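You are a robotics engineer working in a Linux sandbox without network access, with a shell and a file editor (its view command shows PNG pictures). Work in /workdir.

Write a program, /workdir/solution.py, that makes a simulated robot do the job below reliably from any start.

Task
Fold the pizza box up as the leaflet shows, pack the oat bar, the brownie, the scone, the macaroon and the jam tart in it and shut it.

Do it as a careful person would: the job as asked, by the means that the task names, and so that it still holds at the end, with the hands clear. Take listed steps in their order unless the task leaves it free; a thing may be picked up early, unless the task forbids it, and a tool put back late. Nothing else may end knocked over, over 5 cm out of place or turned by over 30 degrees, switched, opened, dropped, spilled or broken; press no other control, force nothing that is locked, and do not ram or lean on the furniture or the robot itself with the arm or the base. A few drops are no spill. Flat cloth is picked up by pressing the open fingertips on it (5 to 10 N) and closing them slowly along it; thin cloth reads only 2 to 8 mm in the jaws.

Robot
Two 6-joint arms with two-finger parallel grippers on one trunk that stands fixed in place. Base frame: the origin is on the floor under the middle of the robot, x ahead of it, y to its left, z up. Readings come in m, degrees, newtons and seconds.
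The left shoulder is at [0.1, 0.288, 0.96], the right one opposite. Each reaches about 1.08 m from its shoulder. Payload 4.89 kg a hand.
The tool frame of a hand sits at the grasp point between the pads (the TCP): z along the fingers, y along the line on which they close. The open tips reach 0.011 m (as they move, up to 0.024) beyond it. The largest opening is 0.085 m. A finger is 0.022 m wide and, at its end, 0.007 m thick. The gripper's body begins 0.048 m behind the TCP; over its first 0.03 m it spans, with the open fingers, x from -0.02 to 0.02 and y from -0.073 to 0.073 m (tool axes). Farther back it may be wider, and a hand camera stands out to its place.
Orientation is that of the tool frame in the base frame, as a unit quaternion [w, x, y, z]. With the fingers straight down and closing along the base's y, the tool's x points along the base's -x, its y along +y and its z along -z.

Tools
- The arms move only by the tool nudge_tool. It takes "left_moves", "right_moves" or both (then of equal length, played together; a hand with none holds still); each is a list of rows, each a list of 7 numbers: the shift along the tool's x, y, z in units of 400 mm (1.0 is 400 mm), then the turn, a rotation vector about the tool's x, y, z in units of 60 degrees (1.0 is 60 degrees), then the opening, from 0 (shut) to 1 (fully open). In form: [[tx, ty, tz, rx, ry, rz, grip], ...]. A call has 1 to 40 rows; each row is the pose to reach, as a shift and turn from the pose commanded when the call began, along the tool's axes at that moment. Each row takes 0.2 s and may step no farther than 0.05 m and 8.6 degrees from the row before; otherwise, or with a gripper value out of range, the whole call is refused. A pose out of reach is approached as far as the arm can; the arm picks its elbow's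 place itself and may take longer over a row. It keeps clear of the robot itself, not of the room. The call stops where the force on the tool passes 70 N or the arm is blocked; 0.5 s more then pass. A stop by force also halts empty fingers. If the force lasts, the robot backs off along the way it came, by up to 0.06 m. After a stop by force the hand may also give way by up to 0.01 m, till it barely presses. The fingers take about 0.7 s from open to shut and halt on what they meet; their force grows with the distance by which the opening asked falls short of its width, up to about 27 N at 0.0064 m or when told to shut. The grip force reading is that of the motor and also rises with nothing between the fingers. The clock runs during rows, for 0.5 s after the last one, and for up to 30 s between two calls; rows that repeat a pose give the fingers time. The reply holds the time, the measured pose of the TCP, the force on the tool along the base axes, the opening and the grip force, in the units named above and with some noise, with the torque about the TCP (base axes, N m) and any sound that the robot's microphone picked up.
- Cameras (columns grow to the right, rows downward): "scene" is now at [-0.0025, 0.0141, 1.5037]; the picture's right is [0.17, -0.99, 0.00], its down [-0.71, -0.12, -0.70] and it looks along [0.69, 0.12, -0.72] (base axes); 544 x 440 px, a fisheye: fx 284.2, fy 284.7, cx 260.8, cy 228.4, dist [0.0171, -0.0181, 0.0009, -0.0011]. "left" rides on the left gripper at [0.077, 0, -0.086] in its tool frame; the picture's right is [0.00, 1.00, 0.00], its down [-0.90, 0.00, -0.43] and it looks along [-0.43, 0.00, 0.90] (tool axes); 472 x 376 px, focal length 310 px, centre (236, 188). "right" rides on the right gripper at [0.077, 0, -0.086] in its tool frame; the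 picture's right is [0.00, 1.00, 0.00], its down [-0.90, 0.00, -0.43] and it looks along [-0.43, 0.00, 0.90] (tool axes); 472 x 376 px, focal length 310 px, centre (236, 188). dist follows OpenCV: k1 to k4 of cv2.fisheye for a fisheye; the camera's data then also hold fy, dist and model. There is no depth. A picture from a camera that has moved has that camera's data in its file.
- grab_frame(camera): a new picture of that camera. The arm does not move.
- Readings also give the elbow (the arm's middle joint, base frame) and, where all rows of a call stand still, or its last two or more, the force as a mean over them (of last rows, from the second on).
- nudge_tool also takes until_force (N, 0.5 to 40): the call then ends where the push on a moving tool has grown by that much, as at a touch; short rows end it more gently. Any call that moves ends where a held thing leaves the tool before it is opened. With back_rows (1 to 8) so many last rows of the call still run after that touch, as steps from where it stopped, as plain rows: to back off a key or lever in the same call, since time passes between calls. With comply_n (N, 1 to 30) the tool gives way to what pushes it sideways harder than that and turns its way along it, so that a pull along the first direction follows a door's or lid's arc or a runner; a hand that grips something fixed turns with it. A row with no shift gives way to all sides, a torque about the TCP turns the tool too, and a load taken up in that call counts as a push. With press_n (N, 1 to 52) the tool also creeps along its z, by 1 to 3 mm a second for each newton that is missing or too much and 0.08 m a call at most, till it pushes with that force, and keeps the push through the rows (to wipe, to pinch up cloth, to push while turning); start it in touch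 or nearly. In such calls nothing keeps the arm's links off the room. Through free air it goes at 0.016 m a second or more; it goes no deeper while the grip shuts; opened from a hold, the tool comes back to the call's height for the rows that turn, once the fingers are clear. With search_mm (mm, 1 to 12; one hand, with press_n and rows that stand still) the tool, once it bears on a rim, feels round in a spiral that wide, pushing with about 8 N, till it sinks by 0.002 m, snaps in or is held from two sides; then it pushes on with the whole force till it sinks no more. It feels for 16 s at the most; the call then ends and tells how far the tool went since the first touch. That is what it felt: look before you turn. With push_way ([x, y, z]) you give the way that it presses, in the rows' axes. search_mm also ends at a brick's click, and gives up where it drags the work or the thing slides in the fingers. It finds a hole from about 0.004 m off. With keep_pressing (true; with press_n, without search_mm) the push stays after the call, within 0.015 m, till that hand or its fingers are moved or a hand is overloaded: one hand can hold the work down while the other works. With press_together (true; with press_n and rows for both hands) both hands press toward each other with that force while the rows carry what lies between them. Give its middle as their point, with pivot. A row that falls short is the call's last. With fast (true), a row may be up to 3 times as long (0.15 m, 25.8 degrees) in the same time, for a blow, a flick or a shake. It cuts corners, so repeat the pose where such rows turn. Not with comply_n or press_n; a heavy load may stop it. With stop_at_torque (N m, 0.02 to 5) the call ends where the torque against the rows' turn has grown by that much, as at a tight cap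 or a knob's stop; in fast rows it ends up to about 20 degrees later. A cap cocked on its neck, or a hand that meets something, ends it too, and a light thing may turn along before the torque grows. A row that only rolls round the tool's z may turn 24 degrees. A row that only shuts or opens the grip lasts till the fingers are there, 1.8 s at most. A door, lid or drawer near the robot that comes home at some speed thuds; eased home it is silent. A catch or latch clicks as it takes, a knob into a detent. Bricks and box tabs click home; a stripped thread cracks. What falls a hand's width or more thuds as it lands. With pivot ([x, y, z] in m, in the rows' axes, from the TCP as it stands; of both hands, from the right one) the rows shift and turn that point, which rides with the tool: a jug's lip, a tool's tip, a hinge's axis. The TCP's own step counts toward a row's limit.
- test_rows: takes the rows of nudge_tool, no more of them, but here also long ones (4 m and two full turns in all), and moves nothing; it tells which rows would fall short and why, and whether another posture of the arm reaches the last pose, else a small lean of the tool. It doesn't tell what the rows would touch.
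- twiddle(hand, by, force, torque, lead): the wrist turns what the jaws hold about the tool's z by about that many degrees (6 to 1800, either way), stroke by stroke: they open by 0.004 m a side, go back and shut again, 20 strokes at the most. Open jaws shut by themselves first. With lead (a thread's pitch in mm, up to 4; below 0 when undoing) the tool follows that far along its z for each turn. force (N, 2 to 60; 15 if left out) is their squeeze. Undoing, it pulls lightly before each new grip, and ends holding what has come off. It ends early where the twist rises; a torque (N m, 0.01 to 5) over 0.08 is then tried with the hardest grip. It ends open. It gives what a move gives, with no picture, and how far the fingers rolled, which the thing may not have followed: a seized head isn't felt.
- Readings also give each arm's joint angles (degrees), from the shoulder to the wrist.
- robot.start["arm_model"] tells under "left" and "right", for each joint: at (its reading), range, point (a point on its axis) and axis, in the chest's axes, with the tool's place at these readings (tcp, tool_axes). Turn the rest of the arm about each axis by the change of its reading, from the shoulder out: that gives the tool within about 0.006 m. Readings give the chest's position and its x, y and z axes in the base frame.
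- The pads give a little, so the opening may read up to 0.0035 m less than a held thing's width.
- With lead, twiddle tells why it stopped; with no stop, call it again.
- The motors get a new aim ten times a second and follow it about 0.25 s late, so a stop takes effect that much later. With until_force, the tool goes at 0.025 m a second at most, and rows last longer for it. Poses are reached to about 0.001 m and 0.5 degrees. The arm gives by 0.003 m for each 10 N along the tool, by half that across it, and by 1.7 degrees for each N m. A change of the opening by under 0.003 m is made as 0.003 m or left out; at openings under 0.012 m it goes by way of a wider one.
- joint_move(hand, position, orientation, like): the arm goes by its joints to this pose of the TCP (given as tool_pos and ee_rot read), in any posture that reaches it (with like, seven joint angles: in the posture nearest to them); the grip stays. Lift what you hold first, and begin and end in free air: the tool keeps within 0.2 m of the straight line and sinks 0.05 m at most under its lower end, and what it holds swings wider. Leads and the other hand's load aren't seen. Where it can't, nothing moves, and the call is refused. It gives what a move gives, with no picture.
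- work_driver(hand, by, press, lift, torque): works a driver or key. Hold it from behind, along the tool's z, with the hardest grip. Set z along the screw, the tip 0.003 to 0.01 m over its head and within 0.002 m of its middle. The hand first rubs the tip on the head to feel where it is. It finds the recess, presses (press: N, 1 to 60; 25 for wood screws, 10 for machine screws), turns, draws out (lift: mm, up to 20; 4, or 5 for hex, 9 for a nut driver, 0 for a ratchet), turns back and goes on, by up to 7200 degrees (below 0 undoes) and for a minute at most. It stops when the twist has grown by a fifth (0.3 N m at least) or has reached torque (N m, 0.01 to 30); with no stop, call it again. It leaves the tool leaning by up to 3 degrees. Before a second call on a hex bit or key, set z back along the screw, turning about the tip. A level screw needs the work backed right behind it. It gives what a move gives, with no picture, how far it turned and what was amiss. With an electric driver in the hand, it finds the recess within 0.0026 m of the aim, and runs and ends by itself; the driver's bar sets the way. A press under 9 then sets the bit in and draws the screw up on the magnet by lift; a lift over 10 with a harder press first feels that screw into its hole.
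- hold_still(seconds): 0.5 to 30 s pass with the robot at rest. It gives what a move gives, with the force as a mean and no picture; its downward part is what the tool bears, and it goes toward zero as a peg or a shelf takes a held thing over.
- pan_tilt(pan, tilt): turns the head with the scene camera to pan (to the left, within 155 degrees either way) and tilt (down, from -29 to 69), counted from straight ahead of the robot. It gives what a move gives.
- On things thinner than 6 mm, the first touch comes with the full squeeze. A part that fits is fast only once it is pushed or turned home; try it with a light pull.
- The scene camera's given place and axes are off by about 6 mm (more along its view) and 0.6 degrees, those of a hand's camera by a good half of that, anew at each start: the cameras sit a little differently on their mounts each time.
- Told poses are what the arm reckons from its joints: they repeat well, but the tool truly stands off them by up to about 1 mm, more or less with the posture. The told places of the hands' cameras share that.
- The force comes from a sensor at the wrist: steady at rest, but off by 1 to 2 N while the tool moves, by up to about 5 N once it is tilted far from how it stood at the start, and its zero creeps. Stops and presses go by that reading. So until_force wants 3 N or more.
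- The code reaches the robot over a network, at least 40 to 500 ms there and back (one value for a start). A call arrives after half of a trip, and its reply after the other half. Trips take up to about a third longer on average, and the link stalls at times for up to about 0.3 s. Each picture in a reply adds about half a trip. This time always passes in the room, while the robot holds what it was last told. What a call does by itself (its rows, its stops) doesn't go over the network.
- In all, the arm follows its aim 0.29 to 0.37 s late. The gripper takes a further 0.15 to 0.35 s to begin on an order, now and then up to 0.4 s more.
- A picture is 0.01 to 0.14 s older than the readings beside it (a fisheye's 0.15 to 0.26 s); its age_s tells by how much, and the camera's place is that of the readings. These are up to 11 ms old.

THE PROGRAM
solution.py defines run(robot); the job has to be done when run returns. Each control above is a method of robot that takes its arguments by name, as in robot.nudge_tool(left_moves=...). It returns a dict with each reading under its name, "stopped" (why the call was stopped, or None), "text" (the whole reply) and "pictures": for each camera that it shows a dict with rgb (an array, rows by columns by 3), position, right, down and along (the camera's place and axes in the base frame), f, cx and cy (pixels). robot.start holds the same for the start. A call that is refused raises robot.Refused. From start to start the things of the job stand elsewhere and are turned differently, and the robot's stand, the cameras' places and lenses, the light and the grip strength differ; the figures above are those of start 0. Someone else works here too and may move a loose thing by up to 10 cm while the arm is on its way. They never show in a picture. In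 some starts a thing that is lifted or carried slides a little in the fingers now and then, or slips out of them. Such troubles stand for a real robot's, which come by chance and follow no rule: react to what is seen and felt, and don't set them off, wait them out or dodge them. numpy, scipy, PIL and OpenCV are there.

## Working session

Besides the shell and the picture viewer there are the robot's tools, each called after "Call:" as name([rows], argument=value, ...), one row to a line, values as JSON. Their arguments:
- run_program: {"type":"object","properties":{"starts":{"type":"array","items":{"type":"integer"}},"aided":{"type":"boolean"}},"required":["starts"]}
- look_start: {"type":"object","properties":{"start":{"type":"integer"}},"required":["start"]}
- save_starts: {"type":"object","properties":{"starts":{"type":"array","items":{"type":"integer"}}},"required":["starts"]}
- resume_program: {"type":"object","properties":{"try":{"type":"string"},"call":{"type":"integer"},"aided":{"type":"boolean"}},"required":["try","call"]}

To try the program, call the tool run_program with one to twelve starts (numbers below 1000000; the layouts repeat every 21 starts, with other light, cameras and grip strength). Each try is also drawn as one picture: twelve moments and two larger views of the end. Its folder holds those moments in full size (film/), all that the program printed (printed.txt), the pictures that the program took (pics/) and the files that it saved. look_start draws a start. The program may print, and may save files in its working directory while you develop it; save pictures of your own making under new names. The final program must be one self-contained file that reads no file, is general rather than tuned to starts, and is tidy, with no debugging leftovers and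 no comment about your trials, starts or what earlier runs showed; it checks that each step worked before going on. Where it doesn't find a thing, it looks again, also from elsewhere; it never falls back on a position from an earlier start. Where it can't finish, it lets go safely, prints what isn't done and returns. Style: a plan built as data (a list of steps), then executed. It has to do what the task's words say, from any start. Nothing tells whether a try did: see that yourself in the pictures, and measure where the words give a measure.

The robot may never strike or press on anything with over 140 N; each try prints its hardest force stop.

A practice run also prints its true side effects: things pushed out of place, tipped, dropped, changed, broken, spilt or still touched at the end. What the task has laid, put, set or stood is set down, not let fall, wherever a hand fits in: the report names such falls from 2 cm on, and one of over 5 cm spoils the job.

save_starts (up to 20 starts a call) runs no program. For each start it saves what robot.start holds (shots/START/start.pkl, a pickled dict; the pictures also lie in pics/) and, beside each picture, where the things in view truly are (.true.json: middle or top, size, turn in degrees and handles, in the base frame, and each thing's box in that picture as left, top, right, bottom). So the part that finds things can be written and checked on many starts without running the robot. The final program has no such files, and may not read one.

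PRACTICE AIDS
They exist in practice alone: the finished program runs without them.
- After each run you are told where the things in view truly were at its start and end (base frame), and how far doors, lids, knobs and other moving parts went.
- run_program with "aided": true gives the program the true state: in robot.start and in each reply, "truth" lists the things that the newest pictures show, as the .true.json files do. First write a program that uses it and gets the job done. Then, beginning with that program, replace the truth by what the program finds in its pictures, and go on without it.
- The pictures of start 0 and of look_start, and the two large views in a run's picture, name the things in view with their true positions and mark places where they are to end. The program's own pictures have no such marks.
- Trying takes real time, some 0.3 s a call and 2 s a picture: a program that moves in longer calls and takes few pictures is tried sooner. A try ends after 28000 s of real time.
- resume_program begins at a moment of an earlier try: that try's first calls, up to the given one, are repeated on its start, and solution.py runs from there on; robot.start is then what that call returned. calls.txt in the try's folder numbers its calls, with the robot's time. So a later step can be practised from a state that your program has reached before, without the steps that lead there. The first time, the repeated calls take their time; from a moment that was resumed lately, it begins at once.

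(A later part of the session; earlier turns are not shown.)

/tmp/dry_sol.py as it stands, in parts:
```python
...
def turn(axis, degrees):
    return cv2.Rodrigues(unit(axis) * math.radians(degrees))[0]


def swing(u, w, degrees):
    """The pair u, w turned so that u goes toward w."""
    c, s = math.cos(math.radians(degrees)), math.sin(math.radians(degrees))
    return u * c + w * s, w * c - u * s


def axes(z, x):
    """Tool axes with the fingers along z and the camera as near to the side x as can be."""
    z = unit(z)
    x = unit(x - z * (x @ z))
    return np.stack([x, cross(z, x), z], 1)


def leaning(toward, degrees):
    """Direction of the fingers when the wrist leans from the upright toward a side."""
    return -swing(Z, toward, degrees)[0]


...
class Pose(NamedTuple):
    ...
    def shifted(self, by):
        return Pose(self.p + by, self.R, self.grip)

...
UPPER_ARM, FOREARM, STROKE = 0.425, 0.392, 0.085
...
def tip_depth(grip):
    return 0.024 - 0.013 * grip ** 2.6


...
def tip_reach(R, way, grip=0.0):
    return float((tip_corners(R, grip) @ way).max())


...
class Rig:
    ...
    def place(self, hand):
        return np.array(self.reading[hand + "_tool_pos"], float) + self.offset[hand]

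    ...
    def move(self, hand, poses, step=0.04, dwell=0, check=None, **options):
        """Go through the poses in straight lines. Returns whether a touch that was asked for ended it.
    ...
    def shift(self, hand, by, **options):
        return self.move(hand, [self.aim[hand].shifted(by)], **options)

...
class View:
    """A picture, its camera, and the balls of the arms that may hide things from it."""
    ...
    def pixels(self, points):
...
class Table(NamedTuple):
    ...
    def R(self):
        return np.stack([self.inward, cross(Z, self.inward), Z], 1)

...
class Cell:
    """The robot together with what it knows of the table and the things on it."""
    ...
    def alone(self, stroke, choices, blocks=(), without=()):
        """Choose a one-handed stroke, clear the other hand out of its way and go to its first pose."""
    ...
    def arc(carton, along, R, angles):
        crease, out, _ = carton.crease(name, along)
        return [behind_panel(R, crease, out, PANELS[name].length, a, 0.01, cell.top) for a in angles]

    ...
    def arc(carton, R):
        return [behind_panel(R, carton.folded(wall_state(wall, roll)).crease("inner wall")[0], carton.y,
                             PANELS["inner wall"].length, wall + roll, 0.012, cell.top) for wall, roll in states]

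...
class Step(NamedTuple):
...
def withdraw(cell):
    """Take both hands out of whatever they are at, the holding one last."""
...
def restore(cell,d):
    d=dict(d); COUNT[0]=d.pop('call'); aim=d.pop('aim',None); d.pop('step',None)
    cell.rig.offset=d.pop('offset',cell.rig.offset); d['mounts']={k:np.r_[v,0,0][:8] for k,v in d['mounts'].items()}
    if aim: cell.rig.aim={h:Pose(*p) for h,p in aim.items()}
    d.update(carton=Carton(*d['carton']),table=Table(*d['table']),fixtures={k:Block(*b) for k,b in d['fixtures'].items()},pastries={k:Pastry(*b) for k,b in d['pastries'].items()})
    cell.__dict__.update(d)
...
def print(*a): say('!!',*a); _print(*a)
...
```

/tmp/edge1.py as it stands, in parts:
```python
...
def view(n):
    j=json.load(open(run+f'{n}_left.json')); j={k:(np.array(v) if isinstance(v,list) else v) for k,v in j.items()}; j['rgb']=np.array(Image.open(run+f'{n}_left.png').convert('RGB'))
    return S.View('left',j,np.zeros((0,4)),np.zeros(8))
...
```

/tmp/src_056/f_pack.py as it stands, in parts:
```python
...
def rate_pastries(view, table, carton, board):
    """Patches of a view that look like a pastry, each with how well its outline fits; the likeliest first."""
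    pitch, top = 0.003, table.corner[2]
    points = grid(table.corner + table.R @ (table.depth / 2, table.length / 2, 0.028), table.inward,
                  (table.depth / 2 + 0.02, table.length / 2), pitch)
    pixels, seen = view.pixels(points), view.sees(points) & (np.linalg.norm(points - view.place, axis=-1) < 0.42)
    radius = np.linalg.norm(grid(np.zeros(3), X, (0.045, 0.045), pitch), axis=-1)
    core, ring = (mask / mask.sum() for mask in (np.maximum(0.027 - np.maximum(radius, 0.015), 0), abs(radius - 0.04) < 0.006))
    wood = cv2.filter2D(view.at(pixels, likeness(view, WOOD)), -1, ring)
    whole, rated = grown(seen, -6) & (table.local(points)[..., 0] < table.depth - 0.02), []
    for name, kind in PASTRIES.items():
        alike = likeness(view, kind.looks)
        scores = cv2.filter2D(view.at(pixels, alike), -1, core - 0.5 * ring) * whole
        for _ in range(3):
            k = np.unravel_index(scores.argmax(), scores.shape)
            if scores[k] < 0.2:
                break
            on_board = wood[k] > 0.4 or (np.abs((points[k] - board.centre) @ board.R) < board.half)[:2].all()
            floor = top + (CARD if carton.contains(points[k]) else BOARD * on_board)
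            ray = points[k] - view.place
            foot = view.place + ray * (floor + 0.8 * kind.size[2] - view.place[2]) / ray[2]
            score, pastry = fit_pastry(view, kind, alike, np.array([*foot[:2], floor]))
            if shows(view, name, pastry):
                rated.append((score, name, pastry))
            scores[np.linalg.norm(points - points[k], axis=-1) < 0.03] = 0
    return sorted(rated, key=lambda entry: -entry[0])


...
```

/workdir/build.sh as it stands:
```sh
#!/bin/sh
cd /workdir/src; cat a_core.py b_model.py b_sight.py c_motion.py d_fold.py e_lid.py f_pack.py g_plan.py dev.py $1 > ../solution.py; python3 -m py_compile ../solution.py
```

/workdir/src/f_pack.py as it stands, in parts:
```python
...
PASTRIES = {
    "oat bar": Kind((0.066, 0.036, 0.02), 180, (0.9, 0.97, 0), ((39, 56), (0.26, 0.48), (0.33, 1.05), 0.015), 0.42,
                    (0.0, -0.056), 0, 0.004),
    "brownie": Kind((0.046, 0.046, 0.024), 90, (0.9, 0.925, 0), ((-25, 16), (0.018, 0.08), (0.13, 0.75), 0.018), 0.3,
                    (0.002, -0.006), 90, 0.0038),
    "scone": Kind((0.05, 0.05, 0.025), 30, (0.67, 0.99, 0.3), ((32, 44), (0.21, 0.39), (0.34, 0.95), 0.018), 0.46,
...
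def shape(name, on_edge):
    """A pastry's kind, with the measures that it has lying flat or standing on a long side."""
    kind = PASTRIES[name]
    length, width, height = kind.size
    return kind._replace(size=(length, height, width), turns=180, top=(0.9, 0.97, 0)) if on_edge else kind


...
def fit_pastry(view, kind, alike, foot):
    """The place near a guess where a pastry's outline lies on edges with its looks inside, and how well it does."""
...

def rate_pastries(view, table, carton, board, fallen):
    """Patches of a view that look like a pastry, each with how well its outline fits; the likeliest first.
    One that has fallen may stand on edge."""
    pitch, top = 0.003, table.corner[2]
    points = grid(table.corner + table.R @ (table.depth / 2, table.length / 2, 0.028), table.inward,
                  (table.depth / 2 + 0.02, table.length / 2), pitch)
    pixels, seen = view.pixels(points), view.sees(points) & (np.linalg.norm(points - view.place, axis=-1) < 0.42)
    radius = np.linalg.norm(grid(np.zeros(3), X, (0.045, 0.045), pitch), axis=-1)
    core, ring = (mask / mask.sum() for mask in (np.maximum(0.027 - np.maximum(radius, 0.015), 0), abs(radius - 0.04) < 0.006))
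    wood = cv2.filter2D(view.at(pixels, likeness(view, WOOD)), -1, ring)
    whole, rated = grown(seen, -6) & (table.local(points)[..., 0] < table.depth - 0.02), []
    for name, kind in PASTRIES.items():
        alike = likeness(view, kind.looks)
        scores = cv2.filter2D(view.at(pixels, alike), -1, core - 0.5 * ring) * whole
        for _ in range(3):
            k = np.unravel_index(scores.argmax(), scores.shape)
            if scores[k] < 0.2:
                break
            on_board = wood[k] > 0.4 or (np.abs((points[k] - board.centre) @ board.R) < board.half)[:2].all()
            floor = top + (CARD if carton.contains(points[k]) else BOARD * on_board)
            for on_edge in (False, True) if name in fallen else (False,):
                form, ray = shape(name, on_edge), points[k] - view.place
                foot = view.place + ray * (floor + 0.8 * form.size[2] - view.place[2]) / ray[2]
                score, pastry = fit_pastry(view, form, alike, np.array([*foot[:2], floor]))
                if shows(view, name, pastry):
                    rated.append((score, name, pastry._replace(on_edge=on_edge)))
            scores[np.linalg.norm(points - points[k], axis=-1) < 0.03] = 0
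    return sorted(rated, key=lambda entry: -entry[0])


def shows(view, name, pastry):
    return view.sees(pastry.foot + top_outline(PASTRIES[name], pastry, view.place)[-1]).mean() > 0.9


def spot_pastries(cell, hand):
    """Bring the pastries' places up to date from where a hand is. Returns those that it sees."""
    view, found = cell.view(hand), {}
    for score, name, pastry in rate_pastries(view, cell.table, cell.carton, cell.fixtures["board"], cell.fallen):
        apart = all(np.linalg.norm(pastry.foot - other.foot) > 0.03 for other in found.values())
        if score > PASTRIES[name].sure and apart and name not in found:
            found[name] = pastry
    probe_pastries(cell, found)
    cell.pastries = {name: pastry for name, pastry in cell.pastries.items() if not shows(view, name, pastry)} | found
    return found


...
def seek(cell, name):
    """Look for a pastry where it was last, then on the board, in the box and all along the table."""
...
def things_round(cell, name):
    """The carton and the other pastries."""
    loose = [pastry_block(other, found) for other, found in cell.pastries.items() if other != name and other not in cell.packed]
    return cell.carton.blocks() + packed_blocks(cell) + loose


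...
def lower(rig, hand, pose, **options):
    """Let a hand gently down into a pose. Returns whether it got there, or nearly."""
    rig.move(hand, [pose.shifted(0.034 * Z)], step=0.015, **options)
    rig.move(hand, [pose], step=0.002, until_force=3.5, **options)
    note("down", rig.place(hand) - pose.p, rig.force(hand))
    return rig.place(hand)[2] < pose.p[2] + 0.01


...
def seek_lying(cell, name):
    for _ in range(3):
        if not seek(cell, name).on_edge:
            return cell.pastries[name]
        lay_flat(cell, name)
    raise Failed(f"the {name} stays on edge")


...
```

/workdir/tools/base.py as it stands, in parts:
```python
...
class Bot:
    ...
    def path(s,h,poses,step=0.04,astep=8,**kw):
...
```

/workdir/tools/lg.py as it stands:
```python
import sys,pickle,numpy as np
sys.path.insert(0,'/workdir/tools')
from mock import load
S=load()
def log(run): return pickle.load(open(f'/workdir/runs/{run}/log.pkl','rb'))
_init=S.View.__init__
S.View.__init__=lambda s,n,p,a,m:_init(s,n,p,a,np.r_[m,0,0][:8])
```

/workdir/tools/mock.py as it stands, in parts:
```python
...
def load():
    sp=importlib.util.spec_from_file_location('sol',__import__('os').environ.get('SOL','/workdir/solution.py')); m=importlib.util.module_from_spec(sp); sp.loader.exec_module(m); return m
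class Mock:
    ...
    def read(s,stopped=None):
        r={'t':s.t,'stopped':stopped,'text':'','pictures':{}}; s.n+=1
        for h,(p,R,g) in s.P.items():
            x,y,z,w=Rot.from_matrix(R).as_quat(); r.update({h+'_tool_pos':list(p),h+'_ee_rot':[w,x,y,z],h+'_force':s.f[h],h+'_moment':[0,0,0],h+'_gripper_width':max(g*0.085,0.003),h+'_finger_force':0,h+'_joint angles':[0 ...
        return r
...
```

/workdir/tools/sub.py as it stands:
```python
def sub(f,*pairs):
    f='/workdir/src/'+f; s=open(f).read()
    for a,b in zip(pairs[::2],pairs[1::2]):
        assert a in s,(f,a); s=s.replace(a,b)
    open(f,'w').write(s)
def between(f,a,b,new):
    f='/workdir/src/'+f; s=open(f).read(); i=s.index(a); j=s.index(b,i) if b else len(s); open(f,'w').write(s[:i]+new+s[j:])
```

```bash
cd /workdir && python3 - <<'E'
import sys; sys.path.insert(0,'tools')
from sub import *
sub('f_pack.py',
'''    return kind._replace(size=(length, height, width), turns=180, top=(0.9, 0.97, 0)) if on_edge else kind
''','''    standing = kind._replace(size=(length, height, width), turns=180, top=(0.9, 0.97, 0), sure=0.8 * kind.sure)
    return standing if on_edge else kind
''',
'''def rate_pastries(view, table, carton, board, fallen):
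    """Patches of a view that look like a pastry, each with how well its outline fits; the likeliest first.
    One that has fallen may stand on edge."""
''','''def fit_fallen(view, name, alike, foot):
    """As fit_pastry, for one that may have come to stand on edge, and then lies nearer the eye than it seems to."""
    _, width, height = PASTRIES[name].size
    nearer = 0.8 * (width - height) * (view.place - foot) * [1, 1, 0] / (view.place - foot)[2]
    lying = fit_pastry(view, PASTRIES[name], alike, foot)
    score, standing = fit_pastry(view, shape(name, True), alike, foot + nearer)
    return (score, standing._replace(on_edge=True)) if score > 1.2 * lying[0] else lying


def rate_pastries(view, table, carton, board, fallen):
    """Patches of a view that look like a pastry, each with how well its outline fits; the likeliest first."""
''')
between('f_pack.py','''            for on_edge in (False, True) if name in fallen''','''            scores[np.linalg.norm(points - points[k]''',
'''            ray = points[k] - view.place
            foot = np.array([*(view.place + ray * (floor + 0.8 * kind.size[2] - view.place[2]) / ray[2])[:2], floor])
            score, pastry = fit_fallen(view, name, alike, foot) if name in fallen else fit_pastry(view, kind, alike, foot)
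            if shows(view, name, pastry):
                rated.append((score, name, pastry))
''')
sub('f_pack.py','if score > PASTRIES[name].sure and apart','if score > shape(name, pastry.on_edge).sure and apart')
E
cat > src/exp2.py <<'E'
def truth_line(cell,name):
    t=cell.T.get(name); print('   truth',name,t and {k:t[k] for k in t if k not in('name','box')})
def stand_up(cell,name):
    rig,kind=cell.rig,PASTRIES[name]; pastry=seek(cell,name); truth_line(cell,name)
    def stroke(_,roll,lean):
        lengthwise=kind.turns==180
        length,width=kind.size[1::-1] if lengthwise else kind.size[:2]
        grip=width/STROKE; x,y=swing(X,Y,pastry.yaw+roll+90*lengthwise); R=axes(leaning(x,lean),x)
        tips=-R[:,2]*tip_depth(grip)-0.006*math.tan(math.radians(lean))*x
        take=Pose(pastry.foot+tips*[1,1,0]+(0.003+tip_reach(R,-Z,grip))*Z,R,min(1,grip+0.014/STROKE))
        mid=pastry.foot+kind.size[2]/2*Z; arc=[]
        for a in np.linspace(0,-88*np.sign(lean),8):
            T=turn(y,a); arc.append(Pose(mid+0.03*Z+T@(take.p-mid),T@R,grip-kind.squeeze/STROKE))
        put=arc[-1].shifted((length/2-kind.size[2]/2-0.03)*Z)
        return 0,[take.shifted(0.08*Z),take,*arc,put,put.shifted(0.08*Z)]
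    hand,ch,_,(above,take,*arc,put,away)=cell.alone(stroke,[(0,180) if kind.turns==180 else (0,90,180,270),(43,-43)],things_round(cell,name),without=['board'])
    lower(rig,hand,take); rig.grip(hand,arc[0].grip,dwell=4); rig.move(hand,arc,step=0.02); rig.move(hand,[put],step=0.002,until_force=3.5)
    rig.grip(hand,take.grip,dwell=2); rig.shift(hand,0.09*Z,step=0.02)
    cell.fallen[name]=pastry.foot+np.random.default_rng(int(rig.reading['t'])).normal(0,0.02,3)
def lay(cell,name):
    p=seek(cell,name); print('seen',p); truth_line(cell,name)
    p=seek_lying(cell,name); print('then',p); truth_line(cell,name)
PLAN=[PLAN[0]]+[s for n in('brownie','oat bar','scone') for s in(Step('stand '+n,lambda c,n:attempt(stand_up,c,n),(n,)),Step('lay '+n,lambda c,n:attempt(lay,c,n),(n,)))]
def attempt(f,c,n):
    try: f(c,n)
    except Failed as e: print(f.__name__,n,'failed',e); withdraw(c)
E
./build.sh exp2.py; cat /tmp/m2a.txt /tmp/m2b.txt | cut -c1-200
```

```text
(no output)
```

Call:
run_program(starts=[360,363,365,366], aided=true)

```text
start 360: the program ran to its end; ended at 203 s after 106 calls; force stops 0; side effects: none; picture: runs/063_start360/film.png
truly, at the start (base frame, m): pizza box middle [0.628, -0.379, 0.741], turned 150.0 degrees; oat bar middle [0.933, -0.173, 0.76], turned -137.0 degrees; pizza box inside top [0.627, -0.38, 0.743], turned 150.0 degrees; brownie middle [1.001, -0.1, 0.762], turned 143.0 degrees; scone middle [0.847, -0.145, 0.763], turned 157.0 degrees; macaroon middle [0.904, -0.078, 0.763], turned 47.0 degrees; jam tart middle [0.965, -0.015, 0.76], turned 47.0 degrees; pizza box right back ear middle [0.466, -0.426, 0.741], turned to 0.0 degrees (shut 90.0, open 0.0); pizza box right side middle [0.527, -0.321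, 0.741], turned to 0.0 degrees (shut 90.0, open 0.0); pizza box back wall middle [0.567, -0.484, 0.741], turned to -0.0 degrees (shut 90.0, open 0.0); pizza box right lid wing middle [0.415, -0.535, 0.741], turned to 0.0 degrees (shut 90.0, open 0.0); pizza box right front ear middle [0.588, -0.215, 0.741], turned to -0.0 degrees (shut 90.0, open 0.0); pizza box lid middle [0.509, -0.585, 0.741], turned to 0.0 degrees (shut 90.0, open 0.0); pizza box front wall middle [0.689, -0.273, 0.741], turned to -0.0 degrees (shut 90.0, open 0.0); pizza box left back ear middle [0.668, -0.542, 0.741], turned to 0.0 degrees (shut 90.0, open 0.0); pizza box wall top middle [0.703, -0.249, 0.741], turned to -0.0 degrees (shut 90.0, open 0.0)
truly, at the end (base frame, m): pizza box middle [0.628, -0.379, 0.741], turned 150.0 degrees; oat bar middle [0.933, -0.173, 0.76], turned -137.0 degrees; pizza box inside top [0.627, -0.38, 0.743], turned 150.0 degrees; brownie middle [1.001, -0.1, 0.762], turned 143.0 degrees; scone middle [0.862, -0.146, 0.773], turned -173.0 degrees; macaroon middle [0.904, -0.078, 0.763], turned 47.0 degrees; jam tart middle [0.966, -0.015, 0.76], turned 47.0 degrees; pizza box lid middle [0.509, -0.585, 0.742], turned to -0.0 degrees (shut 90.0, open 0.0); pizza box left lid wing middle [0.599, -0.642, 0.742], turned to 0.0 degrees (shut 90.0, open 0.0); pizza box back wall middle [0.567, -0.484, 0.742], turned to 0.0 degrees (shut 90.0, open 0.0); pizza box left back ear middle [0.668, -0.542, 0.742], turned to 0.0 degrees (shut 90.0, open 0.0); pizza box lid flap middle [0.453, -0.682, 0.741], turned to 0.0 degrees (shut 90.0, open 0.0); pizza box right lid wing middle [0.415, -0.535, 0.742], turned to 0.0 degrees (shut 90.0, open 0.0); leaflet middle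 [0.817, -0.581, 0.888], turned -135.0 degrees; pizza box right back ear middle [0.466, -0.426, 0.742], turned to 0.0 degrees (shut 90.0, open 0.0); pizza box left side middle [0.729, -0.437, 0.741], turned to 0.0 degrees (shut 90.0, open 0.0)
truly, parts that move: pizza box right back ear turns from 90 (shut) to 0 (open) degrees: 0 at the start, 0 to 0 on the way, 0 at the end; pizza box right side turns from 90 (shut) to 0 (open) degrees: 0 at the start, 0 to 0 on the way, 0 at the end; pizza box back wall turns from 90 (shut) to 0 (open) degrees: -0 at the start, -0 to -0 on the way, 0 at the end; pizza box right lid wing turns from 90 (shut) to 0 (open) degrees: 0 at the start, 0 to 0 on the way, 0 at the end; pizza box right front ear turns from 90 (shut) to 0 (open) degrees: -0 at the start, -0 to -0 on the way, 0 at the end; pizza box lid turns from 90 (shut) to 0 (open) degrees: 0 at the start, 0 to 0 on the way, -0 at the end; pizza box front wall turns from 90 (shut) to 0 (open) degrees: -0 at the start, -0 to -0 on the way, -0 at the end; pizza box left back ear turns from 90 (shut) to 0 (open) degrees: 0 at the start, 0 to 0 on the way, 0 at the end
   truth brownie {'centre': [1.001, -0.1, 0.762], 'size': [0.046, 0.046, 0.024], 'yaw': 143.0, 'tilt': 0, 'foot_top_z': [0.75, 0.774]}
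stand_up brownie failed it is out of reach
seen Pastry(foot=array([ 1.00152797, -0.09943829,  0.74975039]), yaw=np.float64(54.0), on_edge=False)
   truth brownie {'centre': [1.001, -0.1, 0.762], 'size': [0.046, 0.046, 0.024], 'yaw': 143.0, 'tilt': 0, 'foot_top_z': [0.75, 0.774]}
then Pastry(foot=array([ 1.00195484, -0.09931173,  0.74975039]), yaw=np.float64(53.0), on_edge=False)
   truth brownie {'centre': [1.001, -0.1, 0.762], 'size': [0.046, 0.046, 0.024], 'yaw': 143.0, 'tilt': 0, 'foot_top_z': [0.75, 0.774]}
   truth oat bar {'centre': [0.933, -0.173, 0.76], 'size': [0.066, 0.036, 0.02], 'yaw': -137.0, 'tilt': 0, 'foot_top_z': [0.75, 0.77]}
stand_up oat bar failed it is out of reach
seen Pastry(foot=array([ 0.93346005, -0.17284998,  0.74975039]), yaw=np.float64(43.0), on_edge=False)
   truth oat bar {'centre': [0.933, -0.173, 0.76], 'size': [0.066, 0.036, 0.02], 'yaw': -137.0, 'tilt': 0, 'foot_top_z': [0.75, 0.77]}
then Pastry(foot=array([ 0.93379669, -0.1722729 ,  0.74975039]), yaw=np.float64(43.0), on_edge=False)
   truth oat bar {'centre': [0.933, -0.173, 0.76], 'size': [0.066, 0.036, 0.02], 'yaw': -137.0, 'tilt': 0, 'foot_top_z': [0.75, 0.77]}
   truth scone {'centre': [0.847, -0.145, 0.763], 'size': [0.05, 0.051, 0.025], 'yaw': 157.0, 'tilt': 0, 'foot_top_z': [0.75, 0.775]}
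lay scone failed the scone was not found
The box is folded, packed and shut.

start 363: the program ran to its end; ended at 120 s after 62 calls; force stops 0; side effects: none; picture: runs/063_start363/film.png
truly, at the start (base frame, m): pizza box middle [0.774, 0.055, 0.741], turned 178.0 degrees; oat bar middle [0.85, 0.407, 0.76], turned -146.0 degrees; pizza box inside top [0.774, 0.053, 0.743], turned 178.0 degrees; brownie middle [0.928, 0.47, 0.762], turned 134.0 degrees; scone middle [0.768, 0.449, 0.763], turned 148.0 degrees; macaroon middle [0.835, 0.506, 0.763], turned 38.0 degrees; jam tart middle [0.905, 0.559, 0.76], turned 38.0 degrees; pizza box right back ear middle [0.652, -0.061, 0.741], turned to 0.0 degrees (shut 90.0, open 0.0); pizza box right side middle [0.657, 0.06, 0.741], turned to 0.0 degrees (shut 90.0, open 0.0); pizza box right lid wing middle [0.657, -0.182, 0.741], turned to 0.0 degrees (shut 90.0, open 0.0); pizza box back wall middle [0.769, -0.067, 0.741], turned to -0.0 degrees (shut 90.0, open 0.0); pizza box right front ear middle [0.663, 0.182, 0.741], turned to -0.0 degrees (shut 90.0, open 0.0); pizza box lid middle [0.764, -0.183, 0.741], turned to 0.0 degrees (shut 90.0, open 0.0); pizza box front wall middle [0.779, 0.177, 0.741], turned to -0.0 degrees (shut 90.0, open 0.0); pizza box wall top middle [0.781, 0.205, 0.741], turned to -0.0 degrees (shut 90.0, open 0.0); pizza box left back ear middle [0.885, -0.071, 0.741], turned to 0.0 degrees (shut 90.0, open 0.0)
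truly, at the end (base frame, m): pizza box middle [0.774, 0.055, 0.741], turned 178.0 degrees; oat bar middle [0.85, 0.407, 0.76], turned -146.0 degrees; pizza box inside top [0.774, 0.053, 0.743], turned 178.0 degrees; brownie middle [0.928, 0.47, 0.762], turned 134.0 degrees; scone middle [0.768, 0.449, 0.763], turned 148.0 degrees; macaroon middle [0.835, 0.506, 0.763], turned 38.0 degrees; jam tart middle [0.905, 0.559, 0.76], turned 38.0 degrees; serving board middle [0.863, 0.471, 0.745], turned 128.0 degrees; pizza box inner wall middle [0.782, 0.233, 0.742], turned to -0.0 degrees (shut 90.0, open 0.0); pizza box wall top middle [0.781, 0.205, 0.742], turned to -0.0 degrees (shut 90.0, open 0.0); pizza box front wall middle [0.779, 0.177, 0.741], turned to 0.0 degrees (shut 90.0, open 0.0); pizza box right front ear middle [0.663, 0.182, 0.742], turned to 0.0 degrees (shut 90.0, open 0.0); pizza box left front ear middle [0.896, 0.172, 0.742], turned to 0.0 degrees (shut 90.0, open 0.0); pizza box right lid wing middle [0.657, -0.182, 0.742], turned to 0.0 degrees (shut 90.0, open 0.0); leaflet middle [0.984, 0.08, 0.888], turned -90.0 degrees; pizza box lid flap middle [0.759, -0.295, 0.741], turned to 0.0 degrees (shut 90.0, open 0.0)
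truly, parts that move: pizza box right back ear turns from 90 (shut) to 0 (open) degrees: 0 at the start, 0 to 0 on the way, 0 at the end; pizza box right side turns from 90 (shut) to 0 (open) degrees: 0 at the start, 0 to 0 on the way, 0 at the end; pizza box right lid wing turns from 90 (shut) to 0 (open) degrees: 0 at the start, 0 to 0 on the way, 0 at the end; pizza box back wall turns from 90 (shut) to 0 (open) degrees: -0 at the start, -0 to -0 on the way, 0 at the end; pizza box right front ear turns from 90 (shut) to 0 (open) degrees: -0 at the start, -0 to -0 on the way, 0 at the end; pizza box lid turns from 90 (shut) to 0 (open) degrees: 0 at the start, 0 to 0 on the way, 0 at the end; pizza box front wall turns from 90 (shut) to 0 (open) degrees: -0 at the start, -0 to -0 on the way, 0 at the end; pizza box wall top turns from 90 (shut) to 0 (open) degrees: -0 at the start, -0 to -0 on the way, -0 at the end
   truth brownie {'centre': [0.928, 0.47, 0.762], 'size': [0.046, 0.046, 0.024], 'yaw': 134.0, 'tilt': 0, 'foot_top_z': [0.75, 0.774]}
stand_up brownie failed it is out of reach
seen Pastry(foot=array([0.9299206 , 0.46972018, 0.75012873]), yaw=np.float64(45.0), on_edge=False)
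   truth brownie {'centre': [0.928, 0.47, 0.762], 'size': [0.046, 0.046, 0.024], 'yaw': 134.0, 'tilt': 0, 'foot_top_z': [0.75, 0.774]}
then Pastry(foot=array([0.92752885, 0.47075741, 0.75012873]), yaw=np.float64(46.0), on_edge=False)
   truth brownie {'centre': [0.928, 0.47, 0.762], 'size': [0.046, 0.046, 0.024], 'yaw': 134.0, 'tilt': 0, 'foot_top_z': [0.75, 0.774]}
   truth oat bar {'centre': [0.85, 0.407, 0.76], 'size': [0.066, 0.036, 0.02], 'yaw': -146.0, 'tilt': 0, 'foot_top_z': [0.75, 0.77]}
stand_up oat bar failed it is out of reach
seen Pastry(foot=array([0.85047288, 0.40674417, 0.75012873]), yaw=np.float64(35.0), on_edge=False)
   truth oat bar {'centre': [0.85, 0.407, 0.76], 'size': [0.066, 0.036, 0.02], 'yaw': -146.0, 'tilt': 0, 'foot_top_z': [0.75, 0.77]}
then Pastry(foot=array([0.84972692, 0.40724206, 0.75012873]), yaw=np.float64(34.0), on_edge=False)
   truth oat bar {'centre': [0.85, 0.407, 0.76], 'size': [0.066, 0.036, 0.02], 'yaw': -146.0, 'tilt': 0, 'foot_top_z': [0.75, 0.77]}
   truth scone {'centre': [0.768, 0.449, 0.763], 'size': [0.05, 0.051, 0.025], 'yaw': 148.0, 'tilt': 0, 'foot_top_z': [0.75, 0.775]}
stand_up scone failed it is out of reach
seen Pastry(foot=array([0.76864698, 0.44958073, 0.75012873]), yaw=np.float64(0.0), on_edge=False)
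   truth scone {'centre': [0.768, 0.449, 0.763], 'size': [0.05, 0.051, 0.025], 'yaw': 148.0, 'tilt': 0, 'foot_top_z': [0.75, 0.775]}
then Pastry(foot=array([0.76886449, 0.44911332, 0.75012873]), yaw=np.float64(0.0), on_edge=False)
   truth scone {'centre': [0.768, 0.449, 0.763], 'size': [0.05, 0.051, 0.025], 'yaw': 148.0, 'tilt': 0, 'foot_top_z': [0.75, 0.775]}
The box is folded, packed and shut.

start 365: the program ran to its end; ended at 125 s after 61 calls; force stops 0; side effects: none; picture: runs/063_start365/film.png
truly, at the start (base frame, m): pizza box middle [0.749, 0.086, 0.741], turned -174.0 degrees; oat bar middle [0.867, 0.519, 0.76], turned 44.0 degrees; pizza box inside top [0.75, 0.085, 0.743], turned -174.0 degrees; brownie middle [0.8, 0.444, 0.762], turned -36.0 degrees; scone middle [0.954, 0.492, 0.763], turned -22.0 degrees; macaroon middle [0.898, 0.424, 0.763], turned -132.0 degrees; jam tart middle [0.837, 0.36, 0.76], turned -132.0 degrees; pizza box right back ear middle [0.645, -0.046, 0.741], turned to 0.0 degrees (shut 90.0, open 0.0); pizza box right lid wing middle [0.667, -0.164, 0.741], turned to 0.0 degrees (shut 90.0, open 0.0); pizza box right side middle [0.633, 0.075, 0.741], turned to 0.0 degrees (shut 90.0, open 0.0); pizza box back wall middle [0.761, -0.035, 0.741], turned to -0.0 degrees (shut 90.0, open 0.0); pizza box lid middle [0.772, -0.151, 0.741], turned to 0.0 degrees (shut 90.0, open 0.0); pizza box right front ear middle [0.622, 0.197, 0.741], turned to -0.0 degrees (shut 90.0, open 0.0); pizza box inner wall middle [0.732, 0.264, 0.741], turned to 0.0 degrees (shut 90.0, open 0.0); pizza box lid flap middle [0.783, -0.262, 0.741], turned to 0.0 degrees (shut 90.0, open 0.0); pizza box wall top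 middle [0.735, 0.236, 0.741], turned to -0.0 degrees (shut 90.0, open 0.0)
truly, at the end (base frame, m): pizza box middle [0.749, 0.086, 0.741], turned -174.0 degrees; oat bar middle [0.867, 0.519, 0.76], turned 44.0 degrees; pizza box inside top [0.75, 0.085, 0.743], turned -174.0 degrees; brownie middle [0.8, 0.444, 0.762], turned -36.0 degrees; scone middle [0.954, 0.492, 0.763], turned -22.0 degrees; macaroon middle [0.898, 0.424, 0.763], turned -132.0 degrees; jam tart middle [0.837, 0.36, 0.76], turned -132.0 degrees; serving board middle [0.865, 0.453, 0.745], turned -42.0 degrees; pizza box left front ear middle [0.854, 0.219, 0.742], turned to 0.0 degrees (shut 90.0, open 0.0); pizza box inner wall middle [0.732, 0.264, 0.741], turned to -0.0 degrees (shut 90.0, open 0.0); pizza box wall top middle [0.735, 0.236, 0.741], turned to -0.0 degrees (shut 90.0, open 0.0); pizza box front wall middle [0.738, 0.208, 0.741], turned to -0.0 degrees (shut 90.0, open 0.0)
truly, parts that move: pizza box right back ear turns from 90 (shut) to 0 (open) degrees: 0 at the start, 0 to 0 on the way, 0 at the end; pizza box right lid wing turns from 90 (shut) to 0 (open) degrees: 0 at the start, 0 to 0 on the way, 0 at the end; pizza box right side turns from 90 (shut) to 0 (open) degrees: 0 at the start, 0 to 0 on the way, 0 at the end; pizza box back wall turns from 90 (shut) to 0 (open) degrees: -0 at the start, -0 to -0 on the way, 0 at the end; pizza box lid turns from 90 (shut) to 0 (open) degrees: 0 at the start, 0 to 0 on the way, 0 at the end; pizza box right front ear turns from 90 (shut) to 0 (open) degrees: -0 at the start, -0 to -0 on the way, 0 at the end; pizza box inner wall turns from 90 (shut) to 0 (open) degrees: 0 at the start, 0 to 0 on the way, -0 at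 the end; pizza box lid flap turns from 90 (shut) to 0 (open) degrees: 0 at the start, 0 to 0 on the way, 0 at the end
   truth brownie {'centre': [0.8, 0.444, 0.762], 'size': [0.046, 0.046, 0.024], 'yaw': -36.0, 'tilt': 0, 'foot_top_z': [0.75, 0.774]}
stand_up brownie failed it is out of reach
seen Pastry(foot=array([0.80101036, 0.44397741, 0.74975486]), yaw=np.float64(56.0), on_edge=False)
   truth brownie {'centre': [0.8, 0.444, 0.762], 'size': [0.046, 0.046, 0.024], 'yaw': -36.0, 'tilt': 0, 'foot_top_z': [0.75, 0.774]}
then Pastry(foot=array([0.79878395, 0.44466661, 0.74975486]), yaw=np.float64(54.0), on_edge=False)
   truth brownie {'centre': [0.8, 0.444, 0.762], 'size': [0.046, 0.046, 0.024], 'yaw': -36.0, 'tilt': 0, 'foot_top_z': [0.75, 0.774]}
   truth oat bar {'centre': [0.867, 0.519, 0.76], 'size': [0.066, 0.036, 0.02], 'yaw': 44.0, 'tilt': 0, 'foot_top_z': [0.75, 0.77]}
stand_up oat bar failed it is out of reach
seen Pastry(foot=array([0.86528951, 0.51865256, 0.74975486]), yaw=np.float64(44.0), on_edge=False)
   truth oat bar {'centre': [0.867, 0.519, 0.76], 'size': [0.066, 0.036, 0.02], 'yaw': 44.0, 'tilt': 0, 'foot_top_z': [0.75, 0.77]}
then Pastry(foot=array([0.86591356, 0.51912519, 0.74975486]), yaw=np.float64(44.0), on_edge=False)
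   truth oat bar {'centre': [0.867, 0.519, 0.76], 'size': [0.066, 0.036, 0.02], 'yaw': 44.0, 'tilt': 0, 'foot_top_z': [0.75, 0.77]}
   truth scone {'centre': [0.954, 0.492, 0.763], 'size': [0.05, 0.051, 0.025], 'yaw': -22.0, 'tilt': 0, 'foot_top_z': [0.75, 0.775]}
stand_up scone failed it is out of reach
seen Pastry(foot=array([0.95341087, 0.49168919, 0.74975486]), yaw=np.float64(0.0), on_edge=False)
   truth scone {'centre': [0.954, 0.492, 0.763], 'size': [0.05, 0.051, 0.025], 'yaw': -22.0, 'tilt': 0, 'foot_top_z': [0.75, 0.775]}
then Pastry(foot=array([0.95281308, 0.49070752, 0.74975486]), yaw=np.float64(0.0), on_edge=False)
   truth scone {'centre': [0.954, 0.492, 0.763], 'size': [0.05, 0.051, 0.025], 'yaw': -22.0, 'tilt': 0, 'foot_top_z': [0.75, 0.775]}
The box is folded, packed and shut.

start 366: the program ran to its end; ended at 115 s after 62 calls; force stops 0; side effects: none; picture: runs/063_start366/film.png
truly, at the start (base frame, m): pizza box middle [0.778, 0.022, 0.741], turned 168.0 degrees; oat bar middle [0.845, 0.451, 0.76], turned 59.0 degrees; pizza box inside top [0.778, 0.02, 0.743], turned 168.0 degrees; brownie middle [0.799, 0.362, 0.762], turned -21.0 degrees; scone middle [0.936, 0.448, 0.763], turned -7.0 degrees; macaroon middle [0.899, 0.368, 0.763], turned -117.0 degrees; jam tart middle [0.857, 0.29, 0.76], turned -117.0 degrees; pizza box right back ear middle [0.639, -0.073, 0.741], turned to 0.0 degrees (shut 90.0, open 0.0); pizza box right side middle [0.664, 0.046, 0.741], turned to 0.0 degrees (shut 90.0, open 0.0); pizza box right lid wing middle [0.623, -0.193, 0.741], turned to 0.0 degrees (shut 90.0, open 0.0); pizza box back wall middle [0.753, -0.098, 0.741], turned to -0.0 degrees (shut 90.0, open 0.0);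 pizza box lid middle [0.728, -0.211, 0.741], turned to 0.0 degrees (shut 90.0, open 0.0); pizza box right front ear middle [0.69, 0.166, 0.741], turned to -0.0 degrees (shut 90.0, open 0.0); pizza box lid flap middle [0.705, -0.321, 0.741], turned to 0.0 degrees (shut 90.0, open 0.0); pizza box front wall middle [0.803, 0.141, 0.741], turned to -0.0 degrees (shut 90.0, open 0.0); pizza box left back ear middle [0.867, -0.121, 0.741], turned to 0.0 degrees (shut 90.0, open 0.0)
truly, at the end (base frame, m): pizza box middle [0.778, 0.022, 0.741], turned 168.0 degrees; oat bar middle [0.845, 0.451, 0.76], turned 59.0 degrees; pizza box inside top [0.778, 0.02, 0.743], turned 168.0 degrees; brownie middle [0.799, 0.362, 0.762], turned -21.0 degrees; scone middle [0.936, 0.448, 0.763], turned -7.0 degrees; macaroon middle [0.899, 0.368, 0.763], turned -117.0 degrees; jam tart middle [0.857, 0.29, 0.76], turned -117.0 degrees; serving board middle [0.859, 0.388, 0.745], turned -27.0 degrees; pizza box inner wall middle [0.815, 0.196, 0.741], turned to -0.0 degrees (shut 90.0, open 0.0); pizza box front wall middle [0.803, 0.141, 0.741], turned to -0.0 degrees (shut 90.0, open 0.0); pizza box left front ear middle [0.917, 0.117, 0.742], turned to 0.0 degrees (shut 90.0, open 0.0); pizza box lid flap middle [0.705, -0.321, 0.741], turned to 0.0 degrees (shut 90.0, open 0.0); pizza box right lid wing middle [0.623, -0.193, 0.742], turned to 0.0 degrees (shut 90.0, open 0.0); pizza box right front ear middle [0.69, 0.166, 0.742], turned to 0.0 degrees (shut 90.0, open 0.0)
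truly, parts that move: pizza box right back ear turns from 90 (shut) to 0 (open) degrees: 0 at the start, 0 to 0 on the way, 0 at the end; pizza box right side turns from 90 (shut) to 0 (open) degrees: 0 at the start, 0 to 0 on the way, 0 at the end; pizza box right lid wing turns from 90 (shut) to 0 (open) degrees: 0 at the start, 0 to 0 on the way, 0 at the end; pizza box back wall turns from 90 (shut) to 0 (open) degrees: -0 at the start, -0 to -0 on the way, 0 at the end; pizza box lid turns from 90 (shut) to 0 (open) degrees: 0 at the start, 0 to 0 on the way, 0 at the end; pizza box right front ear turns from 90 (shut) to 0 (open) degrees: -0 at the start, -0 to -0 on the way, 0 at the end; pizza box lid flap turns from 90 (shut) to 0 (open) degrees: 0 at the start, 0 to 0 on the way, 0 at the end; pizza box front wall turns from 90 (shut) to 0 (open) degrees: -0 at the start, -0 to -0 on the way, -0 at the end
   truth brownie {'centre': [0.799, 0.362, 0.762], 'size': [0.046, 0.046, 0.024], 'yaw': -21.0, 'tilt': 0, 'foot_top_z': [0.75, 0.774]}
stand_up brownie failed it is out of reach
seen Pastry(foot=array([0.79809095, 0.36093689, 0.74956348]), yaw=np.float64(70.0), on_edge=False)
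   truth brownie {'centre': [0.799, 0.362, 0.762], 'size': [0.046, 0.046, 0.024], 'yaw': -21.0, 'tilt': 0, 'foot_top_z': [0.75, 0.774]}
then Pastry(foot=array([0.80028843, 0.36166575, 0.74956348]), yaw=np.float64(70.0), on_edge=False)
   truth brownie {'centre': [0.799, 0.362, 0.762], 'size': [0.046, 0.046, 0.024], 'yaw': -21.0, 'tilt': 0, 'foot_top_z': [0.75, 0.774]}
   truth oat bar {'centre': [0.845, 0.451, 0.76], 'size': [0.066, 0.036, 0.02], 'yaw': 59.0, 'tilt': 0, 'foot_top_z': [0.75, 0.77]}
stand_up oat bar failed it is out of reach
seen Pastry(foot=array([0.84404927, 0.4511184 , 0.74956348]), yaw=np.float64(60.0), on_edge=False)
   truth oat bar {'centre': [0.845, 0.451, 0.76], 'size': [0.066, 0.036, 0.02], 'yaw': 59.0, 'tilt': 0, 'foot_top_z': [0.75, 0.77]}
then Pastry(foot=array([0.84512846, 0.45061978, 0.74956348]), yaw=np.float64(60.0), on_edge=False)
   truth oat bar {'centre': [0.845, 0.451, 0.76], 'size': [0.066, 0.036, 0.02], 'yaw': 59.0, 'tilt': 0, 'foot_top_z': [0.75, 0.77]}
   truth scone {'centre': [0.936, 0.448, 0.763], 'size': [0.05, 0.051, 0.025], 'yaw': -7.0, 'tilt': 0, 'foot_top_z': [0.75, 0.775]}
stand_up scone failed it is out of reach
seen Pastry(foot=array([0.93624534, 0.44666869, 0.74956348]), yaw=np.float64(0.0), on_edge=False)
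   truth scone {'centre': [0.936, 0.448, 0.763], 'size': [0.05, 0.051, 0.025], 'yaw': -7.0, 'tilt': 0, 'foot_top_z': [0.75, 0.775]}
then Pastry(foot=array([0.93567533, 0.44616183, 0.74956348]), yaw=np.float64(0.0), on_edge=False)
   truth scone {'centre': [0.936, 0.448, 0.763], 'size': [0.05, 0.051, 0.025], 'yaw': -7.0, 'tilt': 0, 'foot_top_z': [0.75, 0.775]}
The box is folded, packed and shut.
```

```bash
cd /workdir && grep -n "spot\|==" runs/063_start360/trace.txt | tail -22 | cut -c1-170; python3 - <<'E'
import sys; sys.path.insert(0,'tools')
from lg import *
from PIL import Image
L=log('063_start360'); ims=[]
for k,e in enumerate(L):
    t=e['truth'].get('scone')
    if e['step']=='lay scone' and t and e['camera']!='scene':
        v=S.View(e['camera'],e['picture'],e['arms'],e['mount']); u,w=v.pixels(np.array(t['centre'])).astype(int); im=np.pad(e['picture']['rgb'],((80,80),(80,80),(0,0)))
        if 0<u<472 and 0<w<376: ims.append(im[w:w+160,u:u+160]); print(k,t['tilt'],t['yaw'])
Image.fromarray(np.hstack(ims[:6])).resize((min(6,len(ims))*240,240)).save('/tmp/m.png')
E
```

```text
122:     spot 22 {'jam tart': [-0.0, 1.0, -0.0], 'oat bar': [1.0, 0.0, -0.0], 'brownie': [0.0, 0.0, -0.0], 'macaroon': [0.0, 1.0, -0.0]} missed ['scone']
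124:87 173.2 hold_still wait<_view<spot_pastries<search_from<seek
125:88  grab_frame _view<spot_pastries<search_from<seek<lay
126:     spot 23 {'brownie': [2.0, 1.0, -0.0]} missed ['oat bar', 'scone', 'macaroon', 'jam tart']
128:90 177.9 hold_still wait<_view<spot_pastries<search_from<seek
129:91  grab_frame _view<spot_pastries<search_from<seek<lay
130:     spot 24 {'oat bar': [1.0, -1.0, -0.0]} missed ['brownie', 'scone', 'macaroon', 'jam tart']
132:93 182.4 hold_still wait<_view<spot_pastries<search_from<seek
133:94  grab_frame _view<spot_pastries<search_from<seek<lay
134:     spot 25 {} missed ['oat bar', 'brownie', 'scone', 'macaroon', 'jam tart']
136:96 187.9 hold_still wait<_view<spot_pastries<search_from<seek
137:97  grab_frame _view<spot_pastries<search_from<seek<lay
138:     spot 26 {} missed ['oat bar', 'brownie', 'scone', 'macaroon', 'jam tart']
140:99 193.5 hold_still wait<_view<spot_pastries<search_from<seek
141:100  grab_frame _view<spot_pastries<search_from<seek<lay
142:     spot 27 {} missed ['oat bar', 'brownie', 'scone', 'macaroon', 'jam tart']
144:102 198.2 hold_still wait<_view<spot_pastries<search_from<seek
145:103  grab_frame _view<spot_pastries<search_from<seek<lay
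146:     spot 28 {} missed ['oat bar', 'brownie', 'scone', 'macaroon', 'jam tart']
148:105 202.3 hold_still wait<_view<spot_pastries<search_from<seek
149:106  grab_frame _view<spot_pastries<search_from<seek<lay
150:     spot 29 {} missed ['oat bar', 'brownie', 'scone', 'macaroon', 'jam tart']
16 95 -173.0
17 95 -173.0
18 95 -173.0
20 95 -173.0
22 95 -173.0
23 95 -173.0
24 95 -173.0
```

View /tmp/m.png

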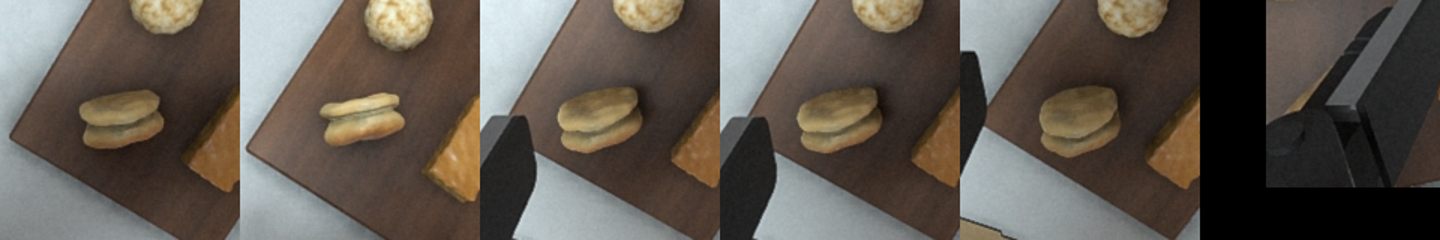

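```bash
cd /workdir && python3 - <<'E'
s=open('src/exp2.py').read()
s=s.replace("def stroke(_,roll,lean):","def stroke(_,roll,lean,spin):")
s=s.replace("""for a in np.linspace(0,-88*np.sign(lean),8):
            T=turn(y,a);""","""for t in np.linspace(0,1,8):
            T=turn(Z,spin*t)@turn(y,-76*t*np.sign(lean));""")
s=s.replace("put=arc[-1].shifted((length/2-kind.size[2]/2-0.03)*Z)","put=arc[-1].shifted((length/2+0.002-kind.size[2]/2-0.03)*Z)")
s=s.replace("return 0,[take","return 0.00005*abs(spin),[take")
s=s.replace("(43,-43)]","(43,-43,36,-36),range(-180,181,30)]")
s=s.replace("('brownie','oat bar','scone')","('brownie','oat bar')")
s=s.replace("def truth_line(cell,name):\n    t=cell.T.get(name); print('   truth',name,t and {k:t[k] for k in t if k not in('name','box')})","def truth_line(cell,name):\n    t=cell.T.get(name); print('   truth',name,t and [t[k] for k in ('centre','yaw','tilt')])")
open('src/exp2.py','w').write(s)
E
./build.sh exp2.py; cat > /tmp/su.py <<'E'
import sys,pickle; sys.path.insert(0,'/workdir/tools')
from lg import *
from mock import Mock
for run in('063_start360','063_start363','063_start365','063_start366'):
    d=pickle.load(open(f'/workdir/runs/{run}/snaps.pkl','rb'))['lay brownie']; d.pop('lens')
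    for n in('brownie','oat bar'):
        cell=S.Cell(Mock(0,{h:d['aim'][h] for h in S.HANDS})); S.restore(cell,d); S.seek=lambda c,n:c.pastries[n]; S.truth_line=lambda *a:0
        try: S.stand_up(cell,n); print(run,n,'ok')
        except S.Failed as e: print(run,n,e)
E
python3 /tmp/su.py; cat /tmp/m2a.txt /tmp/m2b.txt | cut -c1-200
```

```text
063_start360 brownie it is out of reach
063_start360 oat bar ok
063_start363 brownie ok
063_start363 oat bar ok
063_start365 brownie ok
063_start365 oat bar it is out of reach
063_start366 brownie ok
063_start366 oat bar it is out of reach
```

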